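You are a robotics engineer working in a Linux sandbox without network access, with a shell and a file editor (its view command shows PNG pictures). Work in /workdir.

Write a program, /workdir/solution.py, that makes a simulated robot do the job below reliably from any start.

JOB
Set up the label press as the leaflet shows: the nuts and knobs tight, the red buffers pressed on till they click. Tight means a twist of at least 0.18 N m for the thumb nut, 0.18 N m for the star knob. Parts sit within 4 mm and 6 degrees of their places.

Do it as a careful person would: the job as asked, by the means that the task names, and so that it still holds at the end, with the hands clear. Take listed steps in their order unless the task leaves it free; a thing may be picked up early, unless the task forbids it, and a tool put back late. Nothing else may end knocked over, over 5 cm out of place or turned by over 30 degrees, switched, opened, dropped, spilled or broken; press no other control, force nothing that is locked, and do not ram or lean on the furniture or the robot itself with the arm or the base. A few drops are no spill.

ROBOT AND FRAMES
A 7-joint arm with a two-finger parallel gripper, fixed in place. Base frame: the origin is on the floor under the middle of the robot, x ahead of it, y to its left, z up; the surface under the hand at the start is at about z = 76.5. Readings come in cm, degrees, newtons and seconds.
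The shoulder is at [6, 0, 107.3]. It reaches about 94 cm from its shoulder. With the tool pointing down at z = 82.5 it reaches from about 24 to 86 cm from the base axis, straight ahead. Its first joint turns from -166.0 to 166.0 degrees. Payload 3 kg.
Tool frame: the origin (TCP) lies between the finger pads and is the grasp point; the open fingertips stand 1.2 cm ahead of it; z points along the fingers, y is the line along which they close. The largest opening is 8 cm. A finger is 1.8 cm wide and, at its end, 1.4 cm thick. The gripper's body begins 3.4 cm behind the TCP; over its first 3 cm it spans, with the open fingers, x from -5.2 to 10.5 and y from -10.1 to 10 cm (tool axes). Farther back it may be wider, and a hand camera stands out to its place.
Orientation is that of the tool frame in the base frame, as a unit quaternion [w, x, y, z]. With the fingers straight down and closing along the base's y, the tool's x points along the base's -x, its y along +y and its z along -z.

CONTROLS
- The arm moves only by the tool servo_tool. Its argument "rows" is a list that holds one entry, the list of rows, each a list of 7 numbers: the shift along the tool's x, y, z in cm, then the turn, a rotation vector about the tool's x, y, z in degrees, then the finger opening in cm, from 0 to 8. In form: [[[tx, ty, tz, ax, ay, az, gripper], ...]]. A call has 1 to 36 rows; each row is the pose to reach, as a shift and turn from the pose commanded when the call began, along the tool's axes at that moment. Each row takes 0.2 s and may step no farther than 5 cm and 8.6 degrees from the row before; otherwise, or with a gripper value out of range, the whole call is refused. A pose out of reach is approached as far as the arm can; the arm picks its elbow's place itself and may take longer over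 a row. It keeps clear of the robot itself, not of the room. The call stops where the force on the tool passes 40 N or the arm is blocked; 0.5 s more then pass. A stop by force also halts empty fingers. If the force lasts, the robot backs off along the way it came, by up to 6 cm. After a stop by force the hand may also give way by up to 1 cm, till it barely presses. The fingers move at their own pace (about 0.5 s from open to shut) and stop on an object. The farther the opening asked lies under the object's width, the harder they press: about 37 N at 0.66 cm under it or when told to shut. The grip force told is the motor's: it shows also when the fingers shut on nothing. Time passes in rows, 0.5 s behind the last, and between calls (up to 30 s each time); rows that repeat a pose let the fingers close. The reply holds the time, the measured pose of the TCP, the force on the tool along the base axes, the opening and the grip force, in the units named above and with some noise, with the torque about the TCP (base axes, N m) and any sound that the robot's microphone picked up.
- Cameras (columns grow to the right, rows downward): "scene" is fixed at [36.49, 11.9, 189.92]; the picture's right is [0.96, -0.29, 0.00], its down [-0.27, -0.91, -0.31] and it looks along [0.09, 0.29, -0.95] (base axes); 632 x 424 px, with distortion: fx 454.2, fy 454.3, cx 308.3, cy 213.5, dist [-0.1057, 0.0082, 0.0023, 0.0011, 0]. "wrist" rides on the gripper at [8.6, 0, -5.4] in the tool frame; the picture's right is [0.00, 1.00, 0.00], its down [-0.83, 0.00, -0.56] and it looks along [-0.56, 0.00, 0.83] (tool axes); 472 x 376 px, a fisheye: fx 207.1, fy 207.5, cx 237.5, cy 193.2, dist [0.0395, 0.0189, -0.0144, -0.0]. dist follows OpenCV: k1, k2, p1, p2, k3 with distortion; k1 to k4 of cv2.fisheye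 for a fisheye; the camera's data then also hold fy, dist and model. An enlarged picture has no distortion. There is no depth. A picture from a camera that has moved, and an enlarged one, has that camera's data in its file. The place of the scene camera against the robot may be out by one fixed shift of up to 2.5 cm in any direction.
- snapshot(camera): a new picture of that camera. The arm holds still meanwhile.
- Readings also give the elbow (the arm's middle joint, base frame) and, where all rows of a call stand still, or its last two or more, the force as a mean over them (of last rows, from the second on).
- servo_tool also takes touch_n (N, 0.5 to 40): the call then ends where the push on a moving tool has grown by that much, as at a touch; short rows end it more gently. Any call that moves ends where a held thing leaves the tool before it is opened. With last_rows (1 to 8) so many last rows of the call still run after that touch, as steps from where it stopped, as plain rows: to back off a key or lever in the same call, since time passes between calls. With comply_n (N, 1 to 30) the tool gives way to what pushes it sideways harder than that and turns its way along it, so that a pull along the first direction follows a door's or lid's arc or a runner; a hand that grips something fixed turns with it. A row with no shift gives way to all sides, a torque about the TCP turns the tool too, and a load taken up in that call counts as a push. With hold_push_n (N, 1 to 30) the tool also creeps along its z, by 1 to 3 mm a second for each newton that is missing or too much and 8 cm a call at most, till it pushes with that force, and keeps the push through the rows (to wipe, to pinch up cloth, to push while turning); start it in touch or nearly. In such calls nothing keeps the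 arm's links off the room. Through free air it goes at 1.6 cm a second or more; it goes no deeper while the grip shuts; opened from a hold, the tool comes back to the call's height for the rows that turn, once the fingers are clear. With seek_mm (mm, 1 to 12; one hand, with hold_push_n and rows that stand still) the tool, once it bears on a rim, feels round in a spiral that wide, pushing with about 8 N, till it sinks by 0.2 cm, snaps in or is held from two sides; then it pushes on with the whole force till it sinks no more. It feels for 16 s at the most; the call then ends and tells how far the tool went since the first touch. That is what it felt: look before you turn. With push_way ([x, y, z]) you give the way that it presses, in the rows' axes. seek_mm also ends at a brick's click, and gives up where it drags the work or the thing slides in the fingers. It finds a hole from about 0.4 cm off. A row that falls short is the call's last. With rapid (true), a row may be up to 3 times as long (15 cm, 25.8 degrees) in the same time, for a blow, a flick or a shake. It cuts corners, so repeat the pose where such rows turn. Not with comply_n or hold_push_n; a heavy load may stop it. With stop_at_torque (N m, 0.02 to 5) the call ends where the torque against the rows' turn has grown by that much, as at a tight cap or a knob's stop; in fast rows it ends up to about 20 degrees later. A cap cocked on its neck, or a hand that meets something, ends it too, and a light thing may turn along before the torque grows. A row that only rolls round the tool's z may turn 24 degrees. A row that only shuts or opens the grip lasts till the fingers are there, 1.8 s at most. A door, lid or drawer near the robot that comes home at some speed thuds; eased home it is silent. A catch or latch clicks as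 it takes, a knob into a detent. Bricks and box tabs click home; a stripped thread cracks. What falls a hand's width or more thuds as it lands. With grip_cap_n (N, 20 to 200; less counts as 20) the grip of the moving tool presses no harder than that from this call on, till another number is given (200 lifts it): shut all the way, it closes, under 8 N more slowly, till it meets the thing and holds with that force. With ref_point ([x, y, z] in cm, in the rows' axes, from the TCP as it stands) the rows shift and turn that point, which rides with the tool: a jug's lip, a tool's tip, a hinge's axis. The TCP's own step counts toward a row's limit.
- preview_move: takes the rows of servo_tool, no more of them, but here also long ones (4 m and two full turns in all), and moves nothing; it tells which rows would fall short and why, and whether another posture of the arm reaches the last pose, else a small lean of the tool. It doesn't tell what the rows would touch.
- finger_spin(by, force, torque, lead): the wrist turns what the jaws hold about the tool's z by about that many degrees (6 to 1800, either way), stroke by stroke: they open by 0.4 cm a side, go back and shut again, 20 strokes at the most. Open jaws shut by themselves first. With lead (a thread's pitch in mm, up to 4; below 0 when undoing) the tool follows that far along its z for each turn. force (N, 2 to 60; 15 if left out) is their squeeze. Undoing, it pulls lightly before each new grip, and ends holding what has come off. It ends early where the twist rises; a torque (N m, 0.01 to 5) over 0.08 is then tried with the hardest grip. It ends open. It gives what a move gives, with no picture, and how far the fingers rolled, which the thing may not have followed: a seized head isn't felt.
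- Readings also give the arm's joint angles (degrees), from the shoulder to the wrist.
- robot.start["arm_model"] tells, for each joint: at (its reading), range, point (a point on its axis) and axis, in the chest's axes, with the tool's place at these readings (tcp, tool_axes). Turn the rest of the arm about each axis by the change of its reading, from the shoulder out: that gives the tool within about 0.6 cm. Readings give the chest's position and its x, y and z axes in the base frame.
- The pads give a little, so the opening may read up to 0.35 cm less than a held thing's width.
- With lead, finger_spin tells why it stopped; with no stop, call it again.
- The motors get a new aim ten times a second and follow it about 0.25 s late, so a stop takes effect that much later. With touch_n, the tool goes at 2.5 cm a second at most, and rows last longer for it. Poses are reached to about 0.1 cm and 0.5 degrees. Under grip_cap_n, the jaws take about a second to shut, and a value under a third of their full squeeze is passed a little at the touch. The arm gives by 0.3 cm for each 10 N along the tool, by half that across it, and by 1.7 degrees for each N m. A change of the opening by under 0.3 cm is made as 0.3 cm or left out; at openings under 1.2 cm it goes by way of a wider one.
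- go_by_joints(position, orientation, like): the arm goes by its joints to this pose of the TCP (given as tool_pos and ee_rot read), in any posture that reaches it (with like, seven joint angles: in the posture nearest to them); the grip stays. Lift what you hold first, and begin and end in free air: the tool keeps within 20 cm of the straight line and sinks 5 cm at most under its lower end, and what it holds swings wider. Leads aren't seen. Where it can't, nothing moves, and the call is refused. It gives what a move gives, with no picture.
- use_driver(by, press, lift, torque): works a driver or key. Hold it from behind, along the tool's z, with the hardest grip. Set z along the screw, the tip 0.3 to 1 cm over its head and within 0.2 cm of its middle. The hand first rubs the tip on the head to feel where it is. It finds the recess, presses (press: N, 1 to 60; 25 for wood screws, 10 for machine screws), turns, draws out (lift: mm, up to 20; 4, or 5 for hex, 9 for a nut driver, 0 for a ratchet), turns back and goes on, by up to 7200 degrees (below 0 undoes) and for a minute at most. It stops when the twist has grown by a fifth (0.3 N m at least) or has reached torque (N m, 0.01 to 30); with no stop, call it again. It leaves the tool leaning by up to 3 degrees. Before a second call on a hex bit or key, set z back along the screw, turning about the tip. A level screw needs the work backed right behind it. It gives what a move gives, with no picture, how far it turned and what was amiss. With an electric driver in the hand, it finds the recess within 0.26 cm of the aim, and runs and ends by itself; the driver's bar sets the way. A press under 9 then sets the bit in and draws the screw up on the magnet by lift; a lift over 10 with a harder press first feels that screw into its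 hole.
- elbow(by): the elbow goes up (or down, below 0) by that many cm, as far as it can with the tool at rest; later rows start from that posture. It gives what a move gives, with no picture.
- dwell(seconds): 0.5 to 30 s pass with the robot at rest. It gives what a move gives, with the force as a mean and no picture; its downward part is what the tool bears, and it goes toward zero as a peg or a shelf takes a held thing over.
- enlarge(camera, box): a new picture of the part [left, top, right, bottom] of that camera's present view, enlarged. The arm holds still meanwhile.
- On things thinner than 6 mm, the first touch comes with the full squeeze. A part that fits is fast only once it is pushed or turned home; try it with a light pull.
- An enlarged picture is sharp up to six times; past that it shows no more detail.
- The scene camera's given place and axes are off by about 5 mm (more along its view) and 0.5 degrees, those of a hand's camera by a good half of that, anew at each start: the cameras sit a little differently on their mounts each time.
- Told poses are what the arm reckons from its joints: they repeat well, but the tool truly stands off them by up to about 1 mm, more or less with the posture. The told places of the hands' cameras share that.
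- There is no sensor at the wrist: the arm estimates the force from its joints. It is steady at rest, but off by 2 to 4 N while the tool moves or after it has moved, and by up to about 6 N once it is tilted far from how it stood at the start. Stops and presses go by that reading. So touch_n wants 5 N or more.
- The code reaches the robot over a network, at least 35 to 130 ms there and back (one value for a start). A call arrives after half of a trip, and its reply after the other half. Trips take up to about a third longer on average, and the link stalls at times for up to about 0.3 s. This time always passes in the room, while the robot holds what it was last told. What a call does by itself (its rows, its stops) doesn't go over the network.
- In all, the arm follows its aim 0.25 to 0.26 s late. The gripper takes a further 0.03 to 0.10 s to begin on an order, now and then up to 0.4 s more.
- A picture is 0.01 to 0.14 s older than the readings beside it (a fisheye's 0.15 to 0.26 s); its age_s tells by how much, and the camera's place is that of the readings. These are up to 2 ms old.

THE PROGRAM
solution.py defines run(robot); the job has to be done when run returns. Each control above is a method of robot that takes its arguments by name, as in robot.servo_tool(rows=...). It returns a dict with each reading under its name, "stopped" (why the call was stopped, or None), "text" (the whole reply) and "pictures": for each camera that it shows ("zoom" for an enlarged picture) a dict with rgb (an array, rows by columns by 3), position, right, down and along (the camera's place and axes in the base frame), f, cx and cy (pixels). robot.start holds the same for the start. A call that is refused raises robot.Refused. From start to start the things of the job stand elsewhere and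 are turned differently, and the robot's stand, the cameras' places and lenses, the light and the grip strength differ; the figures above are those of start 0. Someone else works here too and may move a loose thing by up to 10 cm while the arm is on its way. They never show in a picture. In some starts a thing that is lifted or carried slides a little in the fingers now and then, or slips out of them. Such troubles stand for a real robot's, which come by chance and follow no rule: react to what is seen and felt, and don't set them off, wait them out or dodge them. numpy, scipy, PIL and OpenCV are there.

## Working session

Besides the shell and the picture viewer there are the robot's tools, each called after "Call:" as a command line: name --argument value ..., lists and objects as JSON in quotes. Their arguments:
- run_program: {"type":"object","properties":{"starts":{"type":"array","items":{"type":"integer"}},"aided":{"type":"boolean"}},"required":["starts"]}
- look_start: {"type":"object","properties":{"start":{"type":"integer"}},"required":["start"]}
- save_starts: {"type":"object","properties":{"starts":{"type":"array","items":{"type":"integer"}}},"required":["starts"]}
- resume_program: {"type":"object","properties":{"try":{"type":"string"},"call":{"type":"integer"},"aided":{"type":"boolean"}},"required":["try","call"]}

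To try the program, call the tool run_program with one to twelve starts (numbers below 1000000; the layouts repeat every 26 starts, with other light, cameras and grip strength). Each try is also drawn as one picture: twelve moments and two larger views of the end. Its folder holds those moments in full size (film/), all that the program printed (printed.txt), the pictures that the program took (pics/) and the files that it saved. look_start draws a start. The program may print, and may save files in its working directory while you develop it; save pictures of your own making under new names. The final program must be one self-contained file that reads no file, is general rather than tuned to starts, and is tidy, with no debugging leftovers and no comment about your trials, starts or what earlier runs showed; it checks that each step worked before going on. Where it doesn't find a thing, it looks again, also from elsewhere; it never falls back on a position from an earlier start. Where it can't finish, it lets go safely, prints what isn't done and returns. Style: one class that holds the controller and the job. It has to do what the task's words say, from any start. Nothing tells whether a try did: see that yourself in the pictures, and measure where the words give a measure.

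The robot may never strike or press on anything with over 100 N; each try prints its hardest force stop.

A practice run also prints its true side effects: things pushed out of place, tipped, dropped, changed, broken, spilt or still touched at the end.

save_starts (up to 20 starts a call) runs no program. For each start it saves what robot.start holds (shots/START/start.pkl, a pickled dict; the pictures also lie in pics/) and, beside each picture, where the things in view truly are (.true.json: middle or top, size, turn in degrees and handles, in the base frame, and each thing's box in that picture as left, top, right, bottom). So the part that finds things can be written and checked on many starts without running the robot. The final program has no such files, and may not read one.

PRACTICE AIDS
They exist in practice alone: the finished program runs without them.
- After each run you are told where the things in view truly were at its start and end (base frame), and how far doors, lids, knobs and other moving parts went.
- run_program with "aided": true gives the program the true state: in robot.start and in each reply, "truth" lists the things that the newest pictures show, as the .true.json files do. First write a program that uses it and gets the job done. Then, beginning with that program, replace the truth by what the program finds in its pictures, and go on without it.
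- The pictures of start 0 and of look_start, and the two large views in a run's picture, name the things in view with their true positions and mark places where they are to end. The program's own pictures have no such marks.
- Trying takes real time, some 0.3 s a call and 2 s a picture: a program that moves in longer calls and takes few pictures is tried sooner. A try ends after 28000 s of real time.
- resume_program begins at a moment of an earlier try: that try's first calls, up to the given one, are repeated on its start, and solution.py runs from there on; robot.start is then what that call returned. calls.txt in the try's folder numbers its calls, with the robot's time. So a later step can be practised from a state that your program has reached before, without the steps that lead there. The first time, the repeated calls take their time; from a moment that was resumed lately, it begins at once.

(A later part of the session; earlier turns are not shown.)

```bash
cd /workdir; cat src/a_geo.py src/b_models.py
```

```text
import contextlib
import functools
import itertools
from types import SimpleNamespace as Record

import cv2
import numpy as np
from scipy.spatial import ConvexHull
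from scipy.spatial.transform import Rotation

# ---------------------------------------------------------------- frames
# Lengths are in cm and angles in degrees. A pose is a 4 x 4 matrix.


def pose(shift=(0, 0, 0), turn=(0, 0, 0)):
    out = np.eye(4)
    out[:3, :3] = Rotation.from_rotvec(turn, degrees=True).as_matrix()
    out[:3, 3] = shift
    return out


def upright(x, y, z, yaw=0.0):
    return pose((x, y, z), (0, 0, yaw))


def inverse(T):
    out = np.eye(4)
    out[:3, :3] = T[:3, :3].T
    out[:3, 3] = -T[:3, :3].T @ T[:3, 3]
    return out


def about(point, turn):
    """The motion that turns things about a point."""
    return pose(point, turn) @ pose(-np.asarray(point))


def turned_only(T):
    out = T.copy()
    out[:3, 3] = 0
    return out


def apply(T, points):
    return np.asarray(points, float) @ T[:3, :3].T + T[:3, 3]


def turn_of(T):
    return Rotation.from_matrix(T[:3, :3]).as_rotvec(degrees=True)


def unit(v):
    v = np.asarray(v, float)
    return v / np.maximum(np.linalg.norm(v, axis=-1, keepdims=True), 1e-9)


def heading(v):
    return float(np.degrees(np.arctan2(v[1], v[0])))


def wrap(angle, period=360.0):
    return (angle + period / 2) % period - period / 2


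# ---------------------------------------------------------------- cameras

GAMMA = 2.2


def make_view(picture):
    """A picture with its camera: T is the camera's pose (right, down, along)."""
    axes = np.array([picture["right"], picture["down"], picture["along"]], float).T
    u, _, vt = np.linalg.svd(axes)
    T = np.eye(4)
    T[:3, :3], T[:3, 3] = u @ vt, picture["position"]
    light = cv2.GaussianBlur(picture["rgb"].astype(np.float32) ** GAMMA, (0, 0), 0.7)
    return Record(rgb=picture["rgb"], light=light, T=T, hand=[], lens=picture.get("model"), dist=picture.get("dist"),
                  f=np.array([picture["f"], picture.get("fy", picture["f"])]),
                  c=np.array([picture["cx"], picture["cy"]]))


def to_pixels(view, v):
    """Pixels of points given in the camera's axes."""
    if view.lens == "fisheye":
        r = np.maximum(np.hypot(v[..., 0], v[..., 1]), 1e-9)
        a = np.arctan2(r, v[..., 2])
        bent = np.where(a < 1.09, a * np.polyval([*view.dist[::-1], 1.0], a * a), 3.0)
        return view.c + view.f * v[..., :2] * (bent / r)[..., None]
    xy = v[..., :2] / np.maximum(v[..., 2:], 1e-3)
    if view.lens == "radial":
        k1, k2, p1, p2, k3 = view.dist
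        x, y = xy[..., 0], xy[..., 1]
        r2 = x * x + y * y
        gain = np.where(r2 < 1.5, 1 + r2 * (k1 + r2 * (k2 + r2 * k3)), 1.0)
        xy = np.stack([x * gain + 2 * p1 * x * y + p2 * (r2 + 2 * x * x),
                       y * gain + p1 * (r2 + 2 * y * y) + 2 * p2 * x * y], -1)
    return view.c + view.f * xy


def project(view, points):
    return to_pixels(view, apply(inverse(view.T), points))


def in_picture(view, pixels, margin=0):
    h, w = view.rgb.shape[:2]
    return ((pixels >= margin) & (pixels <= np.array([w, h]) - 1 - margin)).all(-1)


def sample(image, pixels):
    flat = np.clip(pixels, -1e4, 1e4).astype(np.float32).reshape(pixels.shape[0], -1, 2)
    out = cv2.remap(image, flat[..., 0], flat[..., 1], cv2.INTER_LINEAR, borderMode=cv2.BORDER_REPLICATE)
    return out.reshape(pixels.shape[:-1] + image.shape[2:])


# ---------------------------------------------------------------- shapes
# A shape holds points on its sharp edges (with the edges' directions), its round
# sides (whose outline depends on the eye) and the convex solids that it is made of.

SPACING = 0.15


def shape(*pieces, edges=(), sides=(), solids=()):
    return Record(edges=[*edges] + [e for p in pieces for e in p.edges],
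                  sides=[*sides] + [s for p in pieces for s in p.sides],
                  solids=[*solids] + [s for p in pieces for s in p.solids])


def moved(T, item):
    R = T[:3, :3]
    return shape(edges=[(apply(T, p), t @ R.T) for p, t in item.edges],
                 sides=[(apply(T, a), apply(T, b), ra, rb) for a, b, ra, rb in item.sides],
                 solids=[Record(corners=apply(T, s.corners), normals=s.normals @ R.T,
                                offsets=s.offsets + s.normals @ R.T @ T[:3, 3]) for s in item.solids])


def line(a, b, trim=0.12):
    a, b = np.array(a, float), np.array(b, float)
    length = np.linalg.norm(b - a)
    count = int(np.clip(length / SPACING + 0.37, 3, 40))
    points = a + np.linspace(trim, length - trim, count)[:, None] * unit(b - a)
    return shape(edges=[(points, np.tile(unit(b - a), (count, 1)))])


def loop(x, y, z, radius):
    """A level closed edge; radius is a number or a function of the angle."""
    at = radius if callable(radius) else lambda angle: radius + 0 * angle
    count = int(np.clip(2 * np.pi * at(0.0) / SPACING, 24, 60))
    angle = (np.arange(count) + 0.5) * 2 * np.pi / count

    def point(a):
        return np.column_stack([x + at(a) * np.cos(a), y + at(a) * np.sin(a), z + 0 * a])
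    return shape(edges=[(point(angle), unit(point(angle + 0.01) - point(angle - 0.01)))])


def frame(xs, ys, z, trim=0.12):
    corners = [(xs[0], ys[0], z), (xs[1], ys[0], z), (xs[1], ys[1], z), (xs[0], ys[1], z)]
    return shape(*[line(a, b, trim) for a, b in zip(corners, corners[1:] + corners[:1])])


def solid(corners):
    """The convex body round some points, without marked edges."""
    corners = np.array(corners, float)
    faces = np.unique(ConvexHull(corners).equations.round(6) + 0.0, axis=0)
    return shape(solids=[Record(corners=corners, normals=faces[:, :3], offsets=-faces[:, 3])])


def brick(xs, ys, zs):
    return solid(list(itertools.product(xs, ys, zs)))


def box(xs, ys, zs, trim=0.12):
    posts = [line((x, y, zs[0]), (x, y, zs[1])) for x in xs for y in ys] if trim < 0.3 else []
    return shape(brick(xs, ys, zs), frame(xs, ys, zs[0], trim), frame(xs, ys, zs[1], trim), *posts)


def cushion(xs, ys, zs, radius):
    """A box with rounded edges."""
    core = [np.array(c) for c in itertools.product(*[(a + radius, b - radius) for a, b in (xs, ys, zs)])]
    sides = [(a, b, radius, radius) for a, b in itertools.combinations(core, 2) if (a != b).sum() == 1]
    return shape(solid([c + radius * way for c in core for way in (*np.eye(3), *-np.eye(3))]), sides=sides)


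def drum(x, y, zs, radius, top=None):
    """An upright cylinder, or a cone if it has another radius at its top, without marked edges."""
    return solid([(x + r * np.cos(angle), y + r * np.sin(angle), z)
                  for r, z in zip((radius, top or radius), zs) for angle in np.arange(12) * np.pi / 6])


def rod(x, y, zs, radius, top=None):
    side = (np.array([x, y, zs[0]], float), np.array([x, y, zs[1]], float), radius, top or radius)
    return shape(drum(x, y, zs, radius, top), sides=[side])


def skin(boxes, grow, spacing):
    """Points all over the faces of some boxes."""
    out = []
    for spans in boxes:
        ticks = [np.linspace(a - grow, b + grow, int((b - a + 2 * grow) / spacing) + 2) for a, b in spans]
        grid = np.stack(np.meshgrid(*ticks, indexing="ij"), -1)
        inner = np.zeros(grid.shape[:3], bool)
        inner[1:-1, 1:-1, 1:-1] = True
        out.append(grid[~inner])
    return np.vstack(out)


def body_points(item):
    """Points all over a shape's convex pieces."""
    out = []
    for s in item.solids:
        points = skin([list(zip(s.corners.min(0), s.corners.max(0)))], 0, 0.3)
        out += [s.corners, points[(points @ s.normals.T < s.offsets + 0.02).all(1)]]
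    return np.vstack(out)


def outline(item, eye):
    """Points and directions of all edges of a shape, for an eye given in the shape's frame."""
    points, tangents = [p for p, _ in item.edges], [t for _, t in item.edges]
    for a, b, ra, rb in item.sides:
        axis, length = unit(b - a), np.linalg.norm(b - a)
        away = (eye - a) - ((eye - a) @ axis) * axis
        lean = (ra + (rb - ra) * ((eye - a) @ axis) / length) / max(np.linalg.norm(away), 1e-6)
        if abs(lean) < 0.95:
            share = np.linspace(0.08, 0.92, int(np.clip(length / SPACING + 0.37, 3, 20)))[:, None]
            for sign in (1, -1):
                out = lean * unit(away) + sign * np.sqrt(1 - lean ** 2) * np.cross(axis, unit(away))
                points.append((a + ra * out) * (1 - share) + (b + rb * out) * share)
                tangents.append(np.tile(unit(b - a + (rb - ra) * out), (len(share), 1)))
    return np.vstack(points), np.vstack(tangents)


def hidden(points, eye, solids, grow):
    """Which points lie behind or inside the solids, each grown by that much."""
    out = np.zeros(len(points), bool)
    rays = eye - points
    for s in solids:
        gap, rate = s.offsets + grow - points @ s.normals.T, rays @ s.normals.T
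        reach = gap / np.where(np.abs(rate) < 1e-9, 1e-9, rate)
        enter = np.where(rate <= -1e-9, reach, 0).max(1).clip(0)
        out |= enter < np.where(rate > -1e-9, reach, 1).min(1).clip(None, 1)
    return out


# ---------------------------------------------------------------- fitting shapes to pictures


def find_edges(view, item, T, reach, screens=()):
    """Looks for the visible edges of a shape at pose T within reach (cm) of where they should be."""
    eye = apply(inverse(T), view.T[:3, 3])
    points, tangents = outline(item, eye)
    world = apply(T, points)
    pixels = project(view, world)
    seen = in_picture(view, pixels, 4) & ~hidden(points, eye, item.solids, -0.02)
    seen &= ~hidden(world, view.T[:3, 3], screens, 0.08)
    along = project(view, apply(T, points + 0.01 * tangents)) - pixels
    scale = view.f[0] / apply(inverse(view.T), world)[:, 2].clip(1)
    index = np.flatnonzero(seen & (np.linalg.norm(along, axis=1) > 0.002 * scale))
    along, pixels, scale = unit(along[index]), pixels[index], scale[index]
    across = along[:, ::-1] * (1, -1)
    found = Record(view=view, index=index, points=points[index], across=across, scale=scale,
                   pixels=pixels, strength=np.zeros(len(index)))
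    if len(index) == 0:
        return found
    span = np.clip(reach * scale, 2.0, 60.0)
    steps = np.arange(-np.ceil(span.max()) - 2, np.ceil(span.max()) + 2.1, 0.5)
    grid = (pixels[:, None, None] + steps[None, :, None, None] * across[:, None, None]
            + np.array([-2.0, -1.0, 0.0, 1.0, 2.0])[None, None, :, None] * along[:, None, None])
    light = sample(view.light, grid).mean(2)
    slope, contrast = (np.linalg.norm(p[:, 4:] - p[:, :-4], axis=2) for p in (light, np.sqrt(light ** (1 / GAMMA) + 8)))
    steps = steps[2:-2]
    peak = (slope >= np.roll(slope, 1, 1)) & (slope >= np.roll(slope, -1, 1)) & (np.abs(steps) <= span[:, None])
    merit = peak * np.minimum(contrast, 2.0 + 0.1 * contrast) * np.exp(-(steps / span[:, None]) ** 2)
    best, rows = merit.argmax(1).clip(1, len(steps) - 2), np.arange(len(index))
    left, middle, right = (slope[rows, best + k] for k in (-1, 0, 1))
    offset = steps[best] + 0.25 * np.clip((left - right) / np.minimum(left - 2 * middle + right, -1e-6), -1, 1)
    found.pixels = pixels + offset[:, None] * across
    found.strength = np.where(merit[rows, best] > 0, np.clip((contrast[rows, best] - 0.3) / 0.9, 0, 1), 0)
    return found


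def fit(views, item, T, spread, reaches, axes=np.eye(3), screens=(), mount_spread=None):
    """Fits the pose of a shape to its edges in pictures, and with mount_spread the camera's mount too.

    spread says how far the pose may be off: shifts along the axes, then turns about them.
    The result's support is the share of the visible edges that were found in their place.
    """
    sigma = np.maximum(np.r_[spread, np.zeros(6) if mount_spread is None else mount_spread], 1e-5)
    start, cameras, x = T, [view.T for view in views], np.zeros(12)
    for reach in reaches:
        normal, pull, found, total = np.diag(sigma ** -2.0), -x / sigma ** 2, 0.0, 0
        for view in views:
            edges = find_edges(view, item, T, reach, [*screens, *view.hand])
            world = apply(T, edges.points)
            local = apply(inverse(view.T), world)
            misses = [((to_pixels(view, local + step) - edges.pixels) * edges.across).sum(1) / edges.scale
                      for step in np.vstack([np.zeros(3), 1e-3 * np.eye(3)])]
            miss, slope = misses[0], (np.array(misses[1:]) - misses[0]).T / 1e-3
            outward = slope @ view.T[:3, :3].T
            rates = np.hstack([outward @ axes, np.radians(np.cross(world - T[:3, 3], outward)) @ axes,
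                               -slope, -np.radians(np.cross(local, slope))])
            weight = edges.strength / (1 + (miss / np.maximum(reach / 2, 0.8 / edges.scale)) ** 2) ** 2
            weight *= 10 / max(len(miss), 40) / (0.015 ** 2 + (0.25 / edges.scale) ** 2)
            normal += (rates.T * weight) @ rates
            pull -= (rates.T * weight) @ miss
            found += edges.strength @ (np.abs(miss) < 0.04 + 0.7 / edges.scale)
            total += len(miss)
        x += np.linalg.solve(normal, pull)
        T = pose(start[:3, 3] + axes @ x[:3], axes @ x[3:6]) @ turned_only(start)
        if mount_spread is not None:
            for view, camera in zip(views, cameras):
                view.T = camera @ pose(x[6:9], x[9:])
    return Record(T=T, support=found / max(total, 1), found=found, change=x[:6], mount=pose(x[6:9], x[9:]))


# ---------------------------------------------------------------- the press and its parts
# The board's frame lies in the middle of its top, with x along it and y toward the hinge.
# A part's frame lies in the middle of its underside.

BOARD_THICKNESS = 2.0
SIDES = (1, -1)


def span(half, middle=0.0):
    return middle - half, middle + half


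def pin(x, y, zs, radius, tip, chamfer):
    return shape(rod(x, y, (zs[0], zs[1] - chamfer), radius), loop(x, y, zs[1], tip))


def holes(places, z, radius):
    return shape(*[loop(x, y, z, radius) for x, y in places])


def disc(zs, radius):
    return shape(rod(0, 0, zs, radius), loop(0, 0, zs[0], radius), loop(0, 0, zs[1], radius))


def board_shape():
    pieces = [brick(span(18.46), span(13.46), (-BOARD_THICKNESS, 0)), frame(span(18.46), span(13.46), 0, 1.2),
              box(span(4.97), (3.43, 4.59), (0, 1.15)),
              drum(-15.2, -3, (0, 0.91), 2.59), loop(-15.2, -3, 0.91, 2.59), loop(-15.2, -3, 0.91, 2.12)]
    for s in SIDES:
        pieces += [holes([(16.79 * s, 11.77), (16.79 * s, -11.81)], 0.12, 0.685), loop(10.84 * s, -6.02, 0, 0.44),
                   pin(8.5 * s, 11.4, (0, 4.65), 0.3, 0.25, 0.05), pin(8.5 * s, 7.6, (0, 3.8), 0.3, 0.17, 0.12),
                   pin(4.3 * s, -3, (0, 1.1), 0.4, 0.277, 0.12), pin(7 * s, -10.5, (0, 0.9), 0.3, 0.175, 0.12),
                   box(span(0.445, 15.2 + 0.855 * s), span(4.8, -3), (0, 1.6))]
    return shape(*pieces)


def block_shape():
    pieces = [brick(span(1.1), span(3.1), (0, 1.58)), frame(span(1.1), span(3.1), 0),
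              holes([(0, 1.9), (0, -1.9)], 3.0, 0.33)]
    for s in SIDES:
        pieces += [brick(span(1.1), (0.65 * s, 3.1 * s), (0, 2.96)), line((-1.1, 3.1 * s, 2.96), (1.1, 3.1 * s, 2.96)),
                   line((1.1 * s, -0.65, 1.58), (1.1 * s, 0.65, 1.58))]
        for x in span(1.1):
            pieces += [line((x, 0.8 * s, 2.96), (x, 3.1 * s, 2.96)), line((x, 3.1 * s, 0), (x, 3.1 * s, 2.96)),
                       line((x, 0.65 * s, 1.58), (x, 0.65 * s, 2.8))]
    return shape(*pieces)


def arm_shape():
    lying = pose((0, 2.8, 0.9), (0, 90, 0))
    pieces = [box(span(7.27), (1.55, 3.85), (0, 1.8)), brick(span(6), (-3.82, 1.55), (0, 0.56))]
    pieces += [line((-6, -3.82, z), (6, -3.82, z)) for z in (0, 0.56)]
    for s in SIDES:
        pieces += [moved(lying, shape(rod(0, 0, sorted((7.27 * s, 10 * s)), 0.5), loop(0, 0, 10 * s, 0.5))),
                   pin(3.5 * s, -2.2, (0.56, 3.8), 0.3, 0.25, 0.05)]
        pieces += [line((6 * s, -3.82, z), (6 * s, 1.55, z)) for z in (0, 0.56)]
    return shape(*pieces)


def screen_shape():
    bars = [brick(span(10), ys, (0, 1.55)) for ys in ((-8.6, -6.62), (6.38, 8.6))]
    bars += [brick((8 * s, 10 * s), span(8.6), (0, 1.55)) for s in SIDES]
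    return shape(*bars, brick(span(8), (-6.62, 6.38), (0, 0.08)), frame(span(10), span(8.6), 0),
                 frame(span(10), span(8.6), 1.55), frame(span(8), (-6.62, 6.38), 1.55),
                 frame(span(7.02), (-5.69, 5.47), 0.08), holes([(3.5, 7.5), (-3.5, 7.5)], 1.58, 0.335))


def knob_shape():
    def lobes(angle):
        return 1.37 + 0.133 * np.cos(5 * angle)
    return shape(drum(0, 0, (0.55, 1.75), 1.3), loop(0, 0, 1.75, lobes), loop(0, 0, 0.55, lobes),
                 loop(0, 0, 1.75, 0.33), loop(0, 0, 0, 0.33), disc((0, 0.55), 0.9))


def slab(half_x, half_y, height, places, radius, trim=0.12):
    return shape(box(span(half_x), span(half_y), (0, height), trim), holes(places, height, radius),
                 holes(places, 0, radius))


def leaflet_shape(low, high):
    """A level slice of the leaflet's wedge; its frame lies in the middle of its front foot."""
    corners = [(21 * s, y, z) for s in SIDES for z in (low, high) for y in (0.51 * z, 19.3 - 0.21 * z)]
    return shape(solid(corners), *[line(corners[i], corners[j]) for i, j in ((0, 4), (0, 1), (0, 2), (4, 5), (4, 6))])


def grip(point, across, width, depth, cost=0.0):
    """A place to take a thing: the fingers close along across (None: any way square to its axis) on that width.

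    The faces that they meet reach as far as depth round the point.
    """
    return Record(point=np.array(point, float), across=across, width=width, depth=depth, cost=cost)


def kind(name, item, colours, period, falls=(), grips=(), bulk=None):
    """A kind of thing. It looks the same every period degrees (0: round) and may lie turned by each of falls.

    It is looked for by the colours before the comma and may show those behind it too.
    """
    corners = np.vstack([s.corners for s in item.solids])
    middle = (corners.min(0) + corners.max(0)) / 2
    rests = []
    for turn in [(0, 0, 0), *falls]:
        turned = pose(turn=turn) @ pose(-middle)
        rests.append(Record(T=pose((0, 0, -apply(turned, corners)[:, 2].min())) @ turned,
                            period=period if np.linalg.norm(turn) in (0, 180) else 360))
    return Record(name=name, shape=item, solids=(bulk or item).solids, period=period, rests=rests, grips=grips,
                  key=colours.split(",")[0].split(), colours=colours.replace(",", "").split(), corners=corners,
                  middle=middle, size=np.ptp(corners, axis=0), points=body_points(item) if grips else None)


X, Y, Z = np.eye(3)
OVER, ON_X, ON_Y = (180, 0, 0), (0, 90, 0), (90, 0, 0)
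BOARD = kind("board", board_shape(), "board", 180)
BOARD_RIM = frame(span(18.46), span(13.46), 0, 1.2)
STAND = kind("stand", box(span(8.5), span(1.8), (0, 1.85)), "wood, brown", 180)
LEAFLET = kind("leaflet", leaflet_shape(0, 5), "white, grey board wood teal blue", 360,
               bulk=shape(*[leaflet_shape(z, z + 2.2) for z in np.arange(0, 26, 2.2)]))
PARTS = {part.name: part for part in (
    kind("screen", screen_shape(), "blue, wood yellow board", 360, (),
         [grip((0, 7.49, 0.8), Y, 2.2, 0.8), grip((0, -7.61, 0.8), Y, 2.0, 0.8, 6)]
         + [grip((9 * s, y, 0.8), X, 2.0, 0.8, 6 + abs(y) / 4) for s in SIDES for y in (0, -4, 4)]),
    kind("arm", arm_shape(), "teal, white grey", 360, (OVER,),
         [grip((x, 2.7, 1.0), Y, 2.3, 0.85, abs(x)) for x in (0, 3, -3)]),
    kind("platen", slab(5.5, 2.8, 1.56, [(4.3, 0), (-4.3, 0)], 0.44, 0.6), "white, grey", 180, (ON_Y,),
         [grip((x, 0, 0.8), Y, 5.6, 0.8, abs(x)) for x in (0, 2.5, -2.5, 4.6, -4.6)]),
    kind("clamp", slab(5.5, 1.0, 0.98, [(3.5, 0), (-3.5, 0)], 0.33), "white, grey", 180, (ON_Y,),
         [grip((x, 0, 0.5), Y, 2.0, 0.55, abs(x)) for x in (0, 3, -3, 4.8, -4.8)]),
    kind("squeegee", shape(cushion(span(4), span(0.89), (2.05, 5.42), 0.44), box(span(4), span(0.28), (0, 2.6))),
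         "brown green, wood", 180, (ON_Y,), [grip((x, 0, 4.0), Y, 1.8, 1.2, abs(x)) for x in (0, 1.5, -1.5, 3, -3)]),
    kind("block", block_shape(), "teal", 180, (OVER, ON_X, ON_Y),
         [grip((0, 0, 1.7), Y, 6.2, 1.1), grip((0, 0, 1.3), X, 2.2, 0.4, 0.5)]
         + [grip((0, y * s, 1.7), X, 2.2, 1.1, cost) for s in SIDES for y, cost in ((1.9, 1), (2.9, 7))]),
    kind("pot", shape(rod(0, 0, (0, 3.2), 1.98), loop(0, 0, 0, 1.98), disc((3.2, 4.18), 2.1)), "white blue, grey",
         0, (OVER, ON_X), [grip((0, 0, 3.2), None, 4.2, 1.0)]),
    kind("strap", slab(1.1, 3.1, 0.98, [(0, 1.9), (0, -1.9)], 0.33), "white, grey", 180, (ON_X,),
         [grip((0, 0, 0.5), Y, 6.2, 0.55), grip((0, 0, 0.5), X, 2.2, 0.55, 0.2)]
         + [grip((0, y * s, 0.5), X, 2.2, 0.55, cost) for s in SIDES for y, cost in ((1.9, 1.5), (2.9, 7))]),
    kind("peg", shape(disc((0, 1.35), 0.4), rod(0, 0, (1.35, 4.55), 0.75), rod(0, 0, (4.55, 5.4), 0.75, 0.4),
                      loop(0, 0, 1.35, 0.75), loop(0, 0, 5.4, 0.4)), "yellow", 0, (ON_X,),
         [grip((0, 0, 3.3), None, 1.5, 0.75), grip((0, 0, 4.35), None, 1.5, 0.75, 2), grip((0, 0, 2.7), Z, 5.4, 0.4, 5)]),
    kind("knob", knob_shape(), "grey", 72, (OVER, ON_X),
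         [grip((0, 0, 1.3), upright(0, 0, 0, yaw)[:3, 0], 2.8, 0.45) for yaw in range(0, 360, 72)]),
    kind("nut", shape(disc((0.5, 1.5), 1.25), disc((0, 0.5), 0.88), holes([(0, 0)], 1.5, 0.33),
                      holes([(0, 0)], 0, 0.33)), "yellow", 0, (OVER, ON_X), [grip((0, 0, 1.2), None, 2.55, 0.3)]),
    kind("buffer", shape(disc((0, 1.8), 0.8), holes([(0, 0)], 0, 0.3)), "red", 0, (OVER, ON_X),
         [grip((0, 0, 1.2), None, 1.6, 0.6)]),
)}

# The leaflet's steps: a part, what it sits on, and its place (x, y, z, yaw) in that thing's frame.
STEPS = [
    *[("block", "board", (8.5 * s, 9.5, 0, 0)) for s in SIDES],
    ("arm", "board", (0, 6.7, 1.2, 0)),
    *[("strap", "board", (8.5 * s, 9.5, 3.0, 0)) for s in SIDES],
    *[("nut", "board", (8.5 * s, 11.4, 4.0, 0)) for s in SIDES],
    ("platen", "board", (0, -3, 0, 0)),
    *[("buffer", "board", (7 * s, -10.5, 0, 0)) for s in SIDES],
    *[("peg", "board", (10.84 * s, -6.02, -1.35, 0)) for s in SIDES],
    ("screen", "arm", (0, -9.7, 0.6, 0)),
    ("clamp", "arm", (0, -2.2, 2.2, 0)),
    *[("knob", "arm", (3.5 * s, -2.2, 3.2, 0)) for s in SIDES],
    ("pot", "board", (-15.2, -3, 0, 0)),
    ("squeegee", "board", (15.2, -3, 0, 90)),
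]


# ---------------------------------------------------------------- the hand and the arm

LENS = np.array([[0, -0.8271, -0.562, 8.63], [1, 0, 0, 0], [0, -0.562, 0.8271, -5.37], [0, 0, 0, 1]])
SHOULDER = np.array([6.0, 0.0, 107.3])
WRIST_REACH = 71.6
ROLL_SPAN = 155.0
CLEAR_SIGHT = 14.0
PICTURE_SIZE = np.array([472, 376])
PALM = np.s_[345:372, 150:320]


def hand_pose(point, yaw, tilt=0.0):
    """The tool at a point, its camera side toward yaw and raised by tilt, the fingers closing level."""
    return upright(*point, yaw) @ pose(turn=(0, -tilt, 0)) @ pose(turn=(180, 0, 0))


def hand_yaw(T):
    return heading(T[:3, 1]) + 90.0


def hand_tilt(T):
    return heading((-T[2, 2], T[2, 0]))


def hand_lean(T):
    return float(np.degrees(np.arccos(np.clip(-T[2, 2], -1, 1))))


def finger_boxes(opening):
    """The fingers from their tips back, as spans along the tool's x, y and z."""
    steps = [(-0.15, 1.45, -1.0, 1.2), (0.8, 2.0, -1.7, -0.2), (1.2, 2.6, -2.5, -1.0), (1.6, 3.2, -3.4, -1.8)]
    return [(span(0.95), sorted((s * (opening / 2 + a), s * (opening / 2 + b))), (top, tip))
            for s in SIDES for a, b, top, tip in steps]


BODY_BOXES = [(span(2.7), span(10.2), (-5.5, -3.4)), (span(3.3), span(10.2), (-10.5, -5.5)),
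              ((-5.2, -2.4), span(2.2), (-8.0, -3.4)), ((6.7, 10.6), span(1.7), (-8.5, -3.4)),
              ((3.0, 8.0), span(1.2), (-11.0, -6.0)), (span(5.0), span(5.0), (-27.0, -10.5))]


@functools.lru_cache(None)
def finger_skin(opening):
    return skin(finger_boxes(opening), 0.05, 0.35)


BODY_SKIN = np.vstack([skin(BODY_BOXES[:-1], 0.3, 0.7), skin(BODY_BOXES[-1:], 0.5, 1.5)])
HOUSING_SKIN = 6.5 * unit(skin([(span(1), span(1), span(1))], 0, 0.25))


def wrist_of(T):
    """The middle of the wrist for a tool pose, and the hand's roll against the arm (0: camera toward the base)."""
    along = T[:3, 2]
    back = T[:3, 3] - 20.7 * along
    outward = unit((back - SHOULDER) - ((back - SHOULDER) @ along) * along)
    roll = heading((-outward @ T[:3, 0], np.cross(outward, T[:3, 0]) @ along))
    return back - 8.8 * outward, wrap(roll - 45.0) + 45.0


def in_reach(T, slack=0.0):
    wrist, roll = wrist_of(T)
    return 26 < np.linalg.norm(wrist - SHOULDER) < WRIST_REACH + slack and abs(roll - 45) < ROLL_SPAN + 20 * slack


def between(start, goal, pace=4.3):
    """Poses from after start to goal, pace apart at most, turning the way round that the last joint allows."""
    swing = wrap(heading(goal[:3, 3] - SHOULDER) - heading(start[:3, 3] - SHOULDER))
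    rough = swing + wrist_of(goal)[1] - wrist_of(start)[1]
    turn = rough + wrap(hand_yaw(goal) - hand_yaw(start) - rough)
    rest = turn_of(inverse(pose(turn=(0, 0, turn)) @ start) @ goal)
    shift = goal[:3, 3] - start[:3, 3]
    count = int(max(np.linalg.norm(shift) / pace, (abs(turn) + np.linalg.norm(rest)) / 7.5)) + 1
    return [pose(start[:3, 3] + share * shift, (0, 0, share * turn)) @ turned_only(start) @ pose(turn=share * rest)
            for share in np.arange(1, count + 1) / count]


def raised(T, height):
    return pose((0, 0, height)) @ T


# ---------------------------------------------------------------- room to move
# A relief is a map of the heights of everything on the table.

CELL = 0.25
MAP_CORNER = np.array([-70.0, -130.0])
MAP_SIZE = (1040, 820)


def paint(size, outlines):
    mask = np.zeros(size, np.uint8)
    for corners in outlines:
        cv2.fillConvexPoly(mask, cv2.convexHull(np.clip(16 * corners, -4e5, 4e5).astype(np.int32)), 1, shift=4)
    return mask


def disk(radius):
    return cv2.getStructuringElement(cv2.MORPH_ELLIPSE, (2 * int(radius + 0.5) + 1,) * 2)


def relief_of(things, floor):
    relief = np.full(MAP_SIZE, floor, np.float32)
    for corners in sorted((apply(t.T, s.corners) for t in things for s in t.part.solids), key=lambda c: c[:, 2].max()):
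        hull = cv2.convexHull((16 * (corners[:, :2] - MAP_CORNER) / CELL).astype(np.int32))
        cv2.fillConvexPoly(relief, hull, max(floor, corners[:, 2].max()), shift=4)
    return relief


def map_cells(points):
    column, row = np.moveaxis(np.rint((points[..., :2] - MAP_CORNER) / CELL).astype(int), -1, 0)
    return row.clip(0, MAP_SIZE[0] - 1), column.clip(0, MAP_SIZE[1] - 1)


def headroom(relief, points):
    return float((points[:, 2] - relief[map_cells(points)]).min())


def hand_points(T, opening):
    return np.vstack([apply(T, finger_skin(round(opening, 1))), apply(T, BODY_SKIN), wrist_of(T)[0] + HOUSING_SKIN])
```

```bash
cd /workdir; sed -n 255,500p src/d_job.py
```

```text
    def levels_at(self, place, margin):
        """The heights at which a thing may lie at a place."""
        beyond = (np.abs(apply(inverse(self.board.T), (*place, 0))[:2]) - BOARD.size[:2] / 2).max()
        return [self.table] * int(beyond > -margin) + [self.table + BOARD_THICKNESS] * int(beyond <= margin)

    def screens(self, point, radius, without=None):
        """The solids near a point that may hide something."""
        solids = [s for t in self.things if t is not without for s in moved(t.T, shape(solids=t.part.solids)).solids]
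        return [s for s in solids if np.linalg.norm(np.clip(point, s.corners.min(0), s.corners.max(0)) - point) < radius]

    def scan(self, point, distance, turn=0.0):
        """Looks at the table round a point and brings the list of things up to date."""
        if not self.look_at(point, distance, turn):
            return
        view = self.enlarge(PICTURE_SIZE / 2 - (0, 70), 125)
        height = view.T[2, 3] - self.table
        top = top_view(view, (*point[:2], self.table), 0.85 * height, 0.05 + 0.002 * height, self.table_colour)
        taken = off_table(top)
        for thing in self.things:
            if thing.fixed:
                taken |= grown(top, shadow(top, thing.part.solids[thing is self.board:], thing.T), 0.2)
        screens = moved(self.board.T, shape(solids=BOARD.solids[:1])).solids
        kept, doubtful = [], []
        for thing in self.things:
            if thing.fixed or not in_view(top, thing):
                kept.append(thing)
            else:
                checked = judge(top, thing, taken, screens, (0.2, 0.2, 0, 0, 0, 3))
                (kept if checked.quality > 0.72 else doubtful).append(checked if checked.quality > 0.72 else thing)
        for thing in kept:
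            if not thing.fixed:
                taken |= grown(top, shadow(top, thing.part.solids, thing.T), 0.25)
        self.things = kept + recognise(top, [STAND, *PARTS.values()], taken, self.levels_at, screens)
        for thing in self.things[len(kept):]:
            taken |= thing.cover
        for thing in doubtful:
            if (coloured(top, thing.part.colours) & ~taken)[shadow(top, thing.part.solids, thing.T)].mean() > 0.4:
                thing.quality = min(thing.quality, 0.5)
                self.things.append(thing)

    def survey(self, turn=0.0):
        """Looks over the whole table."""
        for x, y, distance in ((-36, 6, 40), (0, -4, 36), (30, -6, 32), (46, 4, 32), (34, 20, 34), (0, 16, 36)):
            self.scan(self.on_table(x, y), distance, turn)
            turn = 0.0

    def find_leaflet(self):
        for turn in (0, 90, 90):
            self.look_at(self.on_table(0, 20), 42, turn)
            found = find_leaflet(top_view(self.snapshot(), self.on_table(0, 25), 55, 0.3, self.table_colour), self.board.T)
            print("leaflet", (inverse(self.board.T) @ found.T)[:2, 3].round(1), "support %.2f" % found.support)  # dev
            if found.support > 0.5:
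                self.things.append(Record(part=LEAFLET, T=found.T, fixed=True))
                return
        raise RuntimeError("the leaflet was not found")

    def get_bearings(self):
        """Finds the board, the leaflet and the loose parts; the table reaches at least as far as they do."""
        self.calibrate()
        self.move(raised(self.tool, 12))
        self.find_leaflet()
        self.survey()
        corners = np.vstack([corners_of(t) for t in self.things if t.fixed or t.quality > 0.7])
        self.ground = paint(MAP_SIZE, [(corners[:, :2] - MAP_CORNER) / CELL]) > 0
        print([(t.part.name, round(t.quality, 2)) for t in self.things if not t.fixed])  # dev
        return True

    def remeasure(self, thing):
        """Measures the pose of a placed part anew, from two sides."""
        views = []
        for turn in (0, 90):
            if self.look_at(middle_of(thing), 20, turn):
                views.append(self.close_up(corners_of(thing)))
        seen = fit(views, thing.part.shape, thing.T, (0.15, 0.15, 0.02, 0.2, 0.05, 1), (0.25, 0.15, 0.1, 0.06),
                   thing.T[:3, :3], self.screens(middle_of(thing), 15, thing))
        print("  remeasured support %.2f" % seen.support, seen.change.round(2))  # dev
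        if seen.support > 0.4:
            thing.T = seen.T

    def locate(self, name, goals):
        """The handiest loose part of a kind, freshly seen from near by."""
        def trouble(thing):
            plan = self.plan(thing, goals)
            return (plan.cost if plan else 20) + 60 * max(0, 0.7 - thing.quality)

        for turn in (0, 90, 90, 90):
            if not self.loose(name):
                self.survey(90)
            if self.loose(name):
                middle = middle_of(min(self.loose(name), key=trouble))
                for distance in (18 + PARTS[name].size.max(), 36):
                    self.scan(middle, distance, turn)
                    near = [t for t in self.loose(name) if t.quality > 0.55 and np.linalg.norm(middle_of(t) - middle) < 12]
                    if near:
                        return min(near, key=lambda t: np.linalg.norm(middle_of(t) - middle))
                self.things = [t for t in self.things if t.fixed or t.part.name != name or t.quality > 0.55]
        raise RuntimeError(f"no loose {name} was found")

    def loose(self, name):
        return [t for t in self.things if t.part.name == name and not t.fixed]

    def placed(self, name):
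        return next(t for t in self.things if t.part.name == name and t.fixed)

    def forget(self, thing):
        self.things = [t for t in self.things if t is not thing]

    # ------------------------------------------------------------ planning

    def grasps(self, thing, without=(), extra=()):
        """The ways to take a thing, the best first. A skewed grasp turns the thing as the fingers shut."""
        relief, others = self.relief(0, without, extra), self.relief(0, [thing, *without], extra)
        roomy, out = np.maximum(relief, self.relief(0.6, [thing, *without], extra)), []
        for (spare, turn, penalty), hold in itertools.product(STYLES, thing.part.grips):
            if any(turn) and hold.width > 3 or any(grasp.cost < penalty + hold.cost - 6 for grasp in out):
                continue
            point, opening = apply(thing.T, hold.point), min(8.0, hold.width + spare)
            deepest = -0.35 if hold.across is None and abs(thing.T[2, 2]) < 0.9 else 1.0
            for yaw, tilt in itertools.product(closing_yaws(thing, hold), TILTS):
                square, skew = hand_pose(point, yaw, tilt), apply(upright(0, 0, 0, yaw), turn)
                T, after = about(point, skew) @ square, about(point, skew) @ thing.T
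                if not in_reach(raised(T, 0.5)) or any(turn) and headroom(others, apply(after, thing.part.points)) < -0.3:
                    continue
                points = hand_points(T, opening)
                least = max(0.0, 0.16 - headroom(relief, points))
                most = point[2] + min(hold.depth - 0.7, deepest) - apply(square, finger_skin(round(opening, 1)))[:, 2].min()
                for lift in np.arange(least, min(most, least + 1.0), 0.3):
                    cost = penalty + hold.cost + self.dislike(T) + 0.8 * lift + 1.5 * (headroom(roomy, points) < -lift)
                    out.append(Record(T=raised(T, lift), inside=inverse(raised(T, lift)) @ after, hold=hold,
                                      opening=opening, skew=skew, cost=cost))
        return sorted(out, key=lambda grasp: grasp.cost)

    def ease(self, thing, without=(), extra=()):
        """The cost of the best way to take a thing."""
        return min((grasp.cost for grasp in self.grasps(thing, without, extra)), default=40)

    def suits(self, part, T, width, relief):
        """Whether the hand can put a part home in this pose."""
        lean = 2.5 if part.name in SCREWED else 12 if part.name in PRESSED else 26
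        return (hand_lean(T) < lean and abs(T[2, 1]) < 0.15 and in_reach(T)
                and headroom(relief, hand_points(T, min(8.0, width + 1.0))) > 0.03)

    def plan(self, thing, goals):
        """The best grasp with which a thing can be brought straight to one of the goals, or None."""
        relief, roomy = self.relief(without=[thing]), self.relief(0.5, without=[thing])
        best = None
        for grasp in self.grasps(thing):
            if grasp.cost > (best.cost if best else 9):
                break
            for goal in goals if hand_lean(goals[0] @ inverse(grasp.inside)) < 26 else []:
                T = goal @ inverse(grasp.inside)
                cost = grasp.cost + self.dislike(T) + abs(wrist_of(T)[1] - wrist_of(grasp.T)[1]) / 400
                if thing.part.name in SCREWED:
                    cost += abs(wrist_of(T)[1] - 170) / 60
                if not (best and cost > best.cost) and self.suits(thing.part, T, grasp.hold.width, relief):
                    cost += 1.5 * (headroom(roomy, hand_points(T, min(8.0, grasp.hold.width + 1.0))) < 0)
                    if not (best and cost > best.cost):
                        best = Record(grasp=grasp, goal=goal, cost=cost)
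        return best

    def free_spots(self, part, near, without=(), avoid=None):
        """A few places on the table with room for a part and for the hand, the handiest first."""
        def distances(free):
            return cv2.distanceTransform(free.astype(np.uint8), cv2.DIST_L2, 5)[map_cells(spots)] * CELL

        spots = np.array([self.on_table(x, y) for x in range(-50, 51) for y in range(-16, 21)])
        relief, out = self.relief(without=without), []
        room = distances(self.ground & (relief <= self.table + 0.01)) - np.linalg.norm(part.size[:2]) / 2
        reach = np.linalg.norm((spots - SHOULDER)[:, :2], axis=1)
        cost = (np.clip(4 - room, 0, None) + np.clip(13 - distances(relief < self.table + 3.5), 0, None) / 3
                + np.clip(np.abs(reach - 57) - 13, 0, None) / 2 + np.linalg.norm(spots - near, axis=1) / 30)
        if avoid is not None:
            cost += np.clip(16 - np.linalg.norm(spots - avoid, axis=1), 0, None)
        for index in np.argsort(cost):
            if room[index] > 0.5 and len(out) < 6 and all(np.linalg.norm(spots[index] - s.point) > 6 for s in out):
                out.append(Record(point=spots[index], cost=cost[index]))
        return out

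    def landing(self, part, inside, width, spots, relief, as_taken):
        """The best way to set a held part down on one of the spots, or None.

        It is stood upright, or at a slant from which it falls upright. Failing that, a part that is upside down
        is laid on its side, or the part is put down with the hand tilted as it was taken; a lying part is given
        room for the leaning hand that is to stand it up.
        """
        def fits(T):
            return in_reach(T) and headroom(relief, hand_points(T, min(8.0, width + 1.0))) > -0.05

        level = heading((-inside[2, 2], inside[0, 2]))
        base = part.corners[part.corners[:, 2] < 0.01]
        tipping = heading((part.middle[2], np.ptp(base[:, :2], axis=0).min() / 2))
        tilts = [(level - np.sign(level) * slant, slant / 4) for slant in range(0, int(np.clip(tipping - 7, 1, 41)), 5)]
        if abs(level) > 150:
            tilts += [(level - np.sign(level) * (90 + slant), 15 + slant / 4) for slant in range(0, 21, 5)]
        best, tilts = None, tilts * int(abs(inside[1, 2]) < 0.3) + [(as_taken, 40)]
        for (tilt, penalty), spot, yaw in itertools.product(tilts, spots, range(0, 360, 30)):
            if -35 < tilt < 95 and not (best and penalty + spot.cost > best.cost):
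                goal = hand_pose((0, 0, 0), yaw, tilt) @ inside
                goal[:3, 3] += spot.point - (*apply(goal, part.middle)[:2], apply(goal, part.corners)[:, 2].min())
                T = goal @ inverse(inside)
                askew = abs(wrap(yaw - heading(spot.point - SHOULDER))) * max(tilt, 0) / 2000
                cost = penalty + spot.cost + self.dislike(T) + askew + abs(wrist_of(T)[1] - 90) / 300
                if not (best and cost > best.cost) and fits(T):
                    if abs(goal[2, 2]) < 0.4:
                        cost += 8 * (not fits(hand_pose(apply(goal, part.middle) + Z, heading(goal[:3, 2]), -22)))
                    if not (best and cost > best.cost):
                        best = Record(goal=goal, cost=cost)
        return best

    def plan_shift(self, thing, avoid=None):
        """The best grasp with which a thing can be set down on a free spot, or None."""
        spots = self.free_spots(thing.part, middle_of(thing), [thing], avoid)
        relief, best, tried = self.relief(0.3, without=[thing]), None, set()
        for grasp in self.grasps(thing) if spots else []:
            way = (*grasp.inside[:3, 2].round(1), *apply(grasp.inside, thing.part.middle).round(1)[[0, 2]])
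            if way not in tried and not (best and grasp.cost + spots[0].cost > best.cost):
                tried.add(way)
                landing = self.landing(thing.part, grasp.inside, grasp.hold.width, spots, relief, hand_tilt(grasp.T))
                if landing and not (best and grasp.cost + landing.cost > best.cost):
                    best = Record(grasp=grasp, spots=spots, cost=grasp.cost + landing.cost)
        return best

    def plan_drag(self, thing):
        """A way to slide a thing into the open with the shut fingertips on its top, or None."""
        relief, own = self.relief(without=[thing]), relief_of([thing], self.table)
        roomy, points = self.relief(0.4, without=[thing]), apply(thing.T, thing.part.points)
        hands = []
        for hold, yaw, tilt in itertools.product(thing.part.grips, range(0, 360, 15), (0, 15, -15, 30, 42)):
            point = apply(thing.T, hold.point)
            T = hand_pose((*point[:2], own[map_cells(point)]), yaw, tilt)
            T = pose(T[:3, 3] - apply(T, (-0.9 * np.sign(tilt), 0, 1.2))) @ T
            if in_reach(T) and headroom(np.maximum(roomy, own), hand_points(T, 0.0)) > -0.2:
                hands.append((self.dislike(T) + np.linalg.norm((point - middle_of(thing))[:2]), T))
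        best = None
        for length, way in itertools.product((3, 6, 10), range(0, 360, 30)):
            shifts = np.arange(1, length + 1)[:, None] * upright(0, 0, 0, way)[:3, 0]
            if self.ground[map_cells(middle_of(thing) + shifts[-1])] and all(
                    headroom(relief, points + shift) > -0.2 for shift in shifts):
                cost = self.ease(Record(part=thing.part, T=pose(shifts[-1]) @ thing.T), [thing]) + length / 3
                for effort, T in sorted(hands, key=lambda hand: hand[0]):
                    if cost + effort > (best.cost if best else 35):
                        break
                    if all(in_reach(pose(s) @ T) and headroom(roomy, hand_points(T, 0.0) + s) > 0.1 for s in shifts):
                        best = Record(T=T, shift=shifts[-1], cost=cost + effort)
        return best
```

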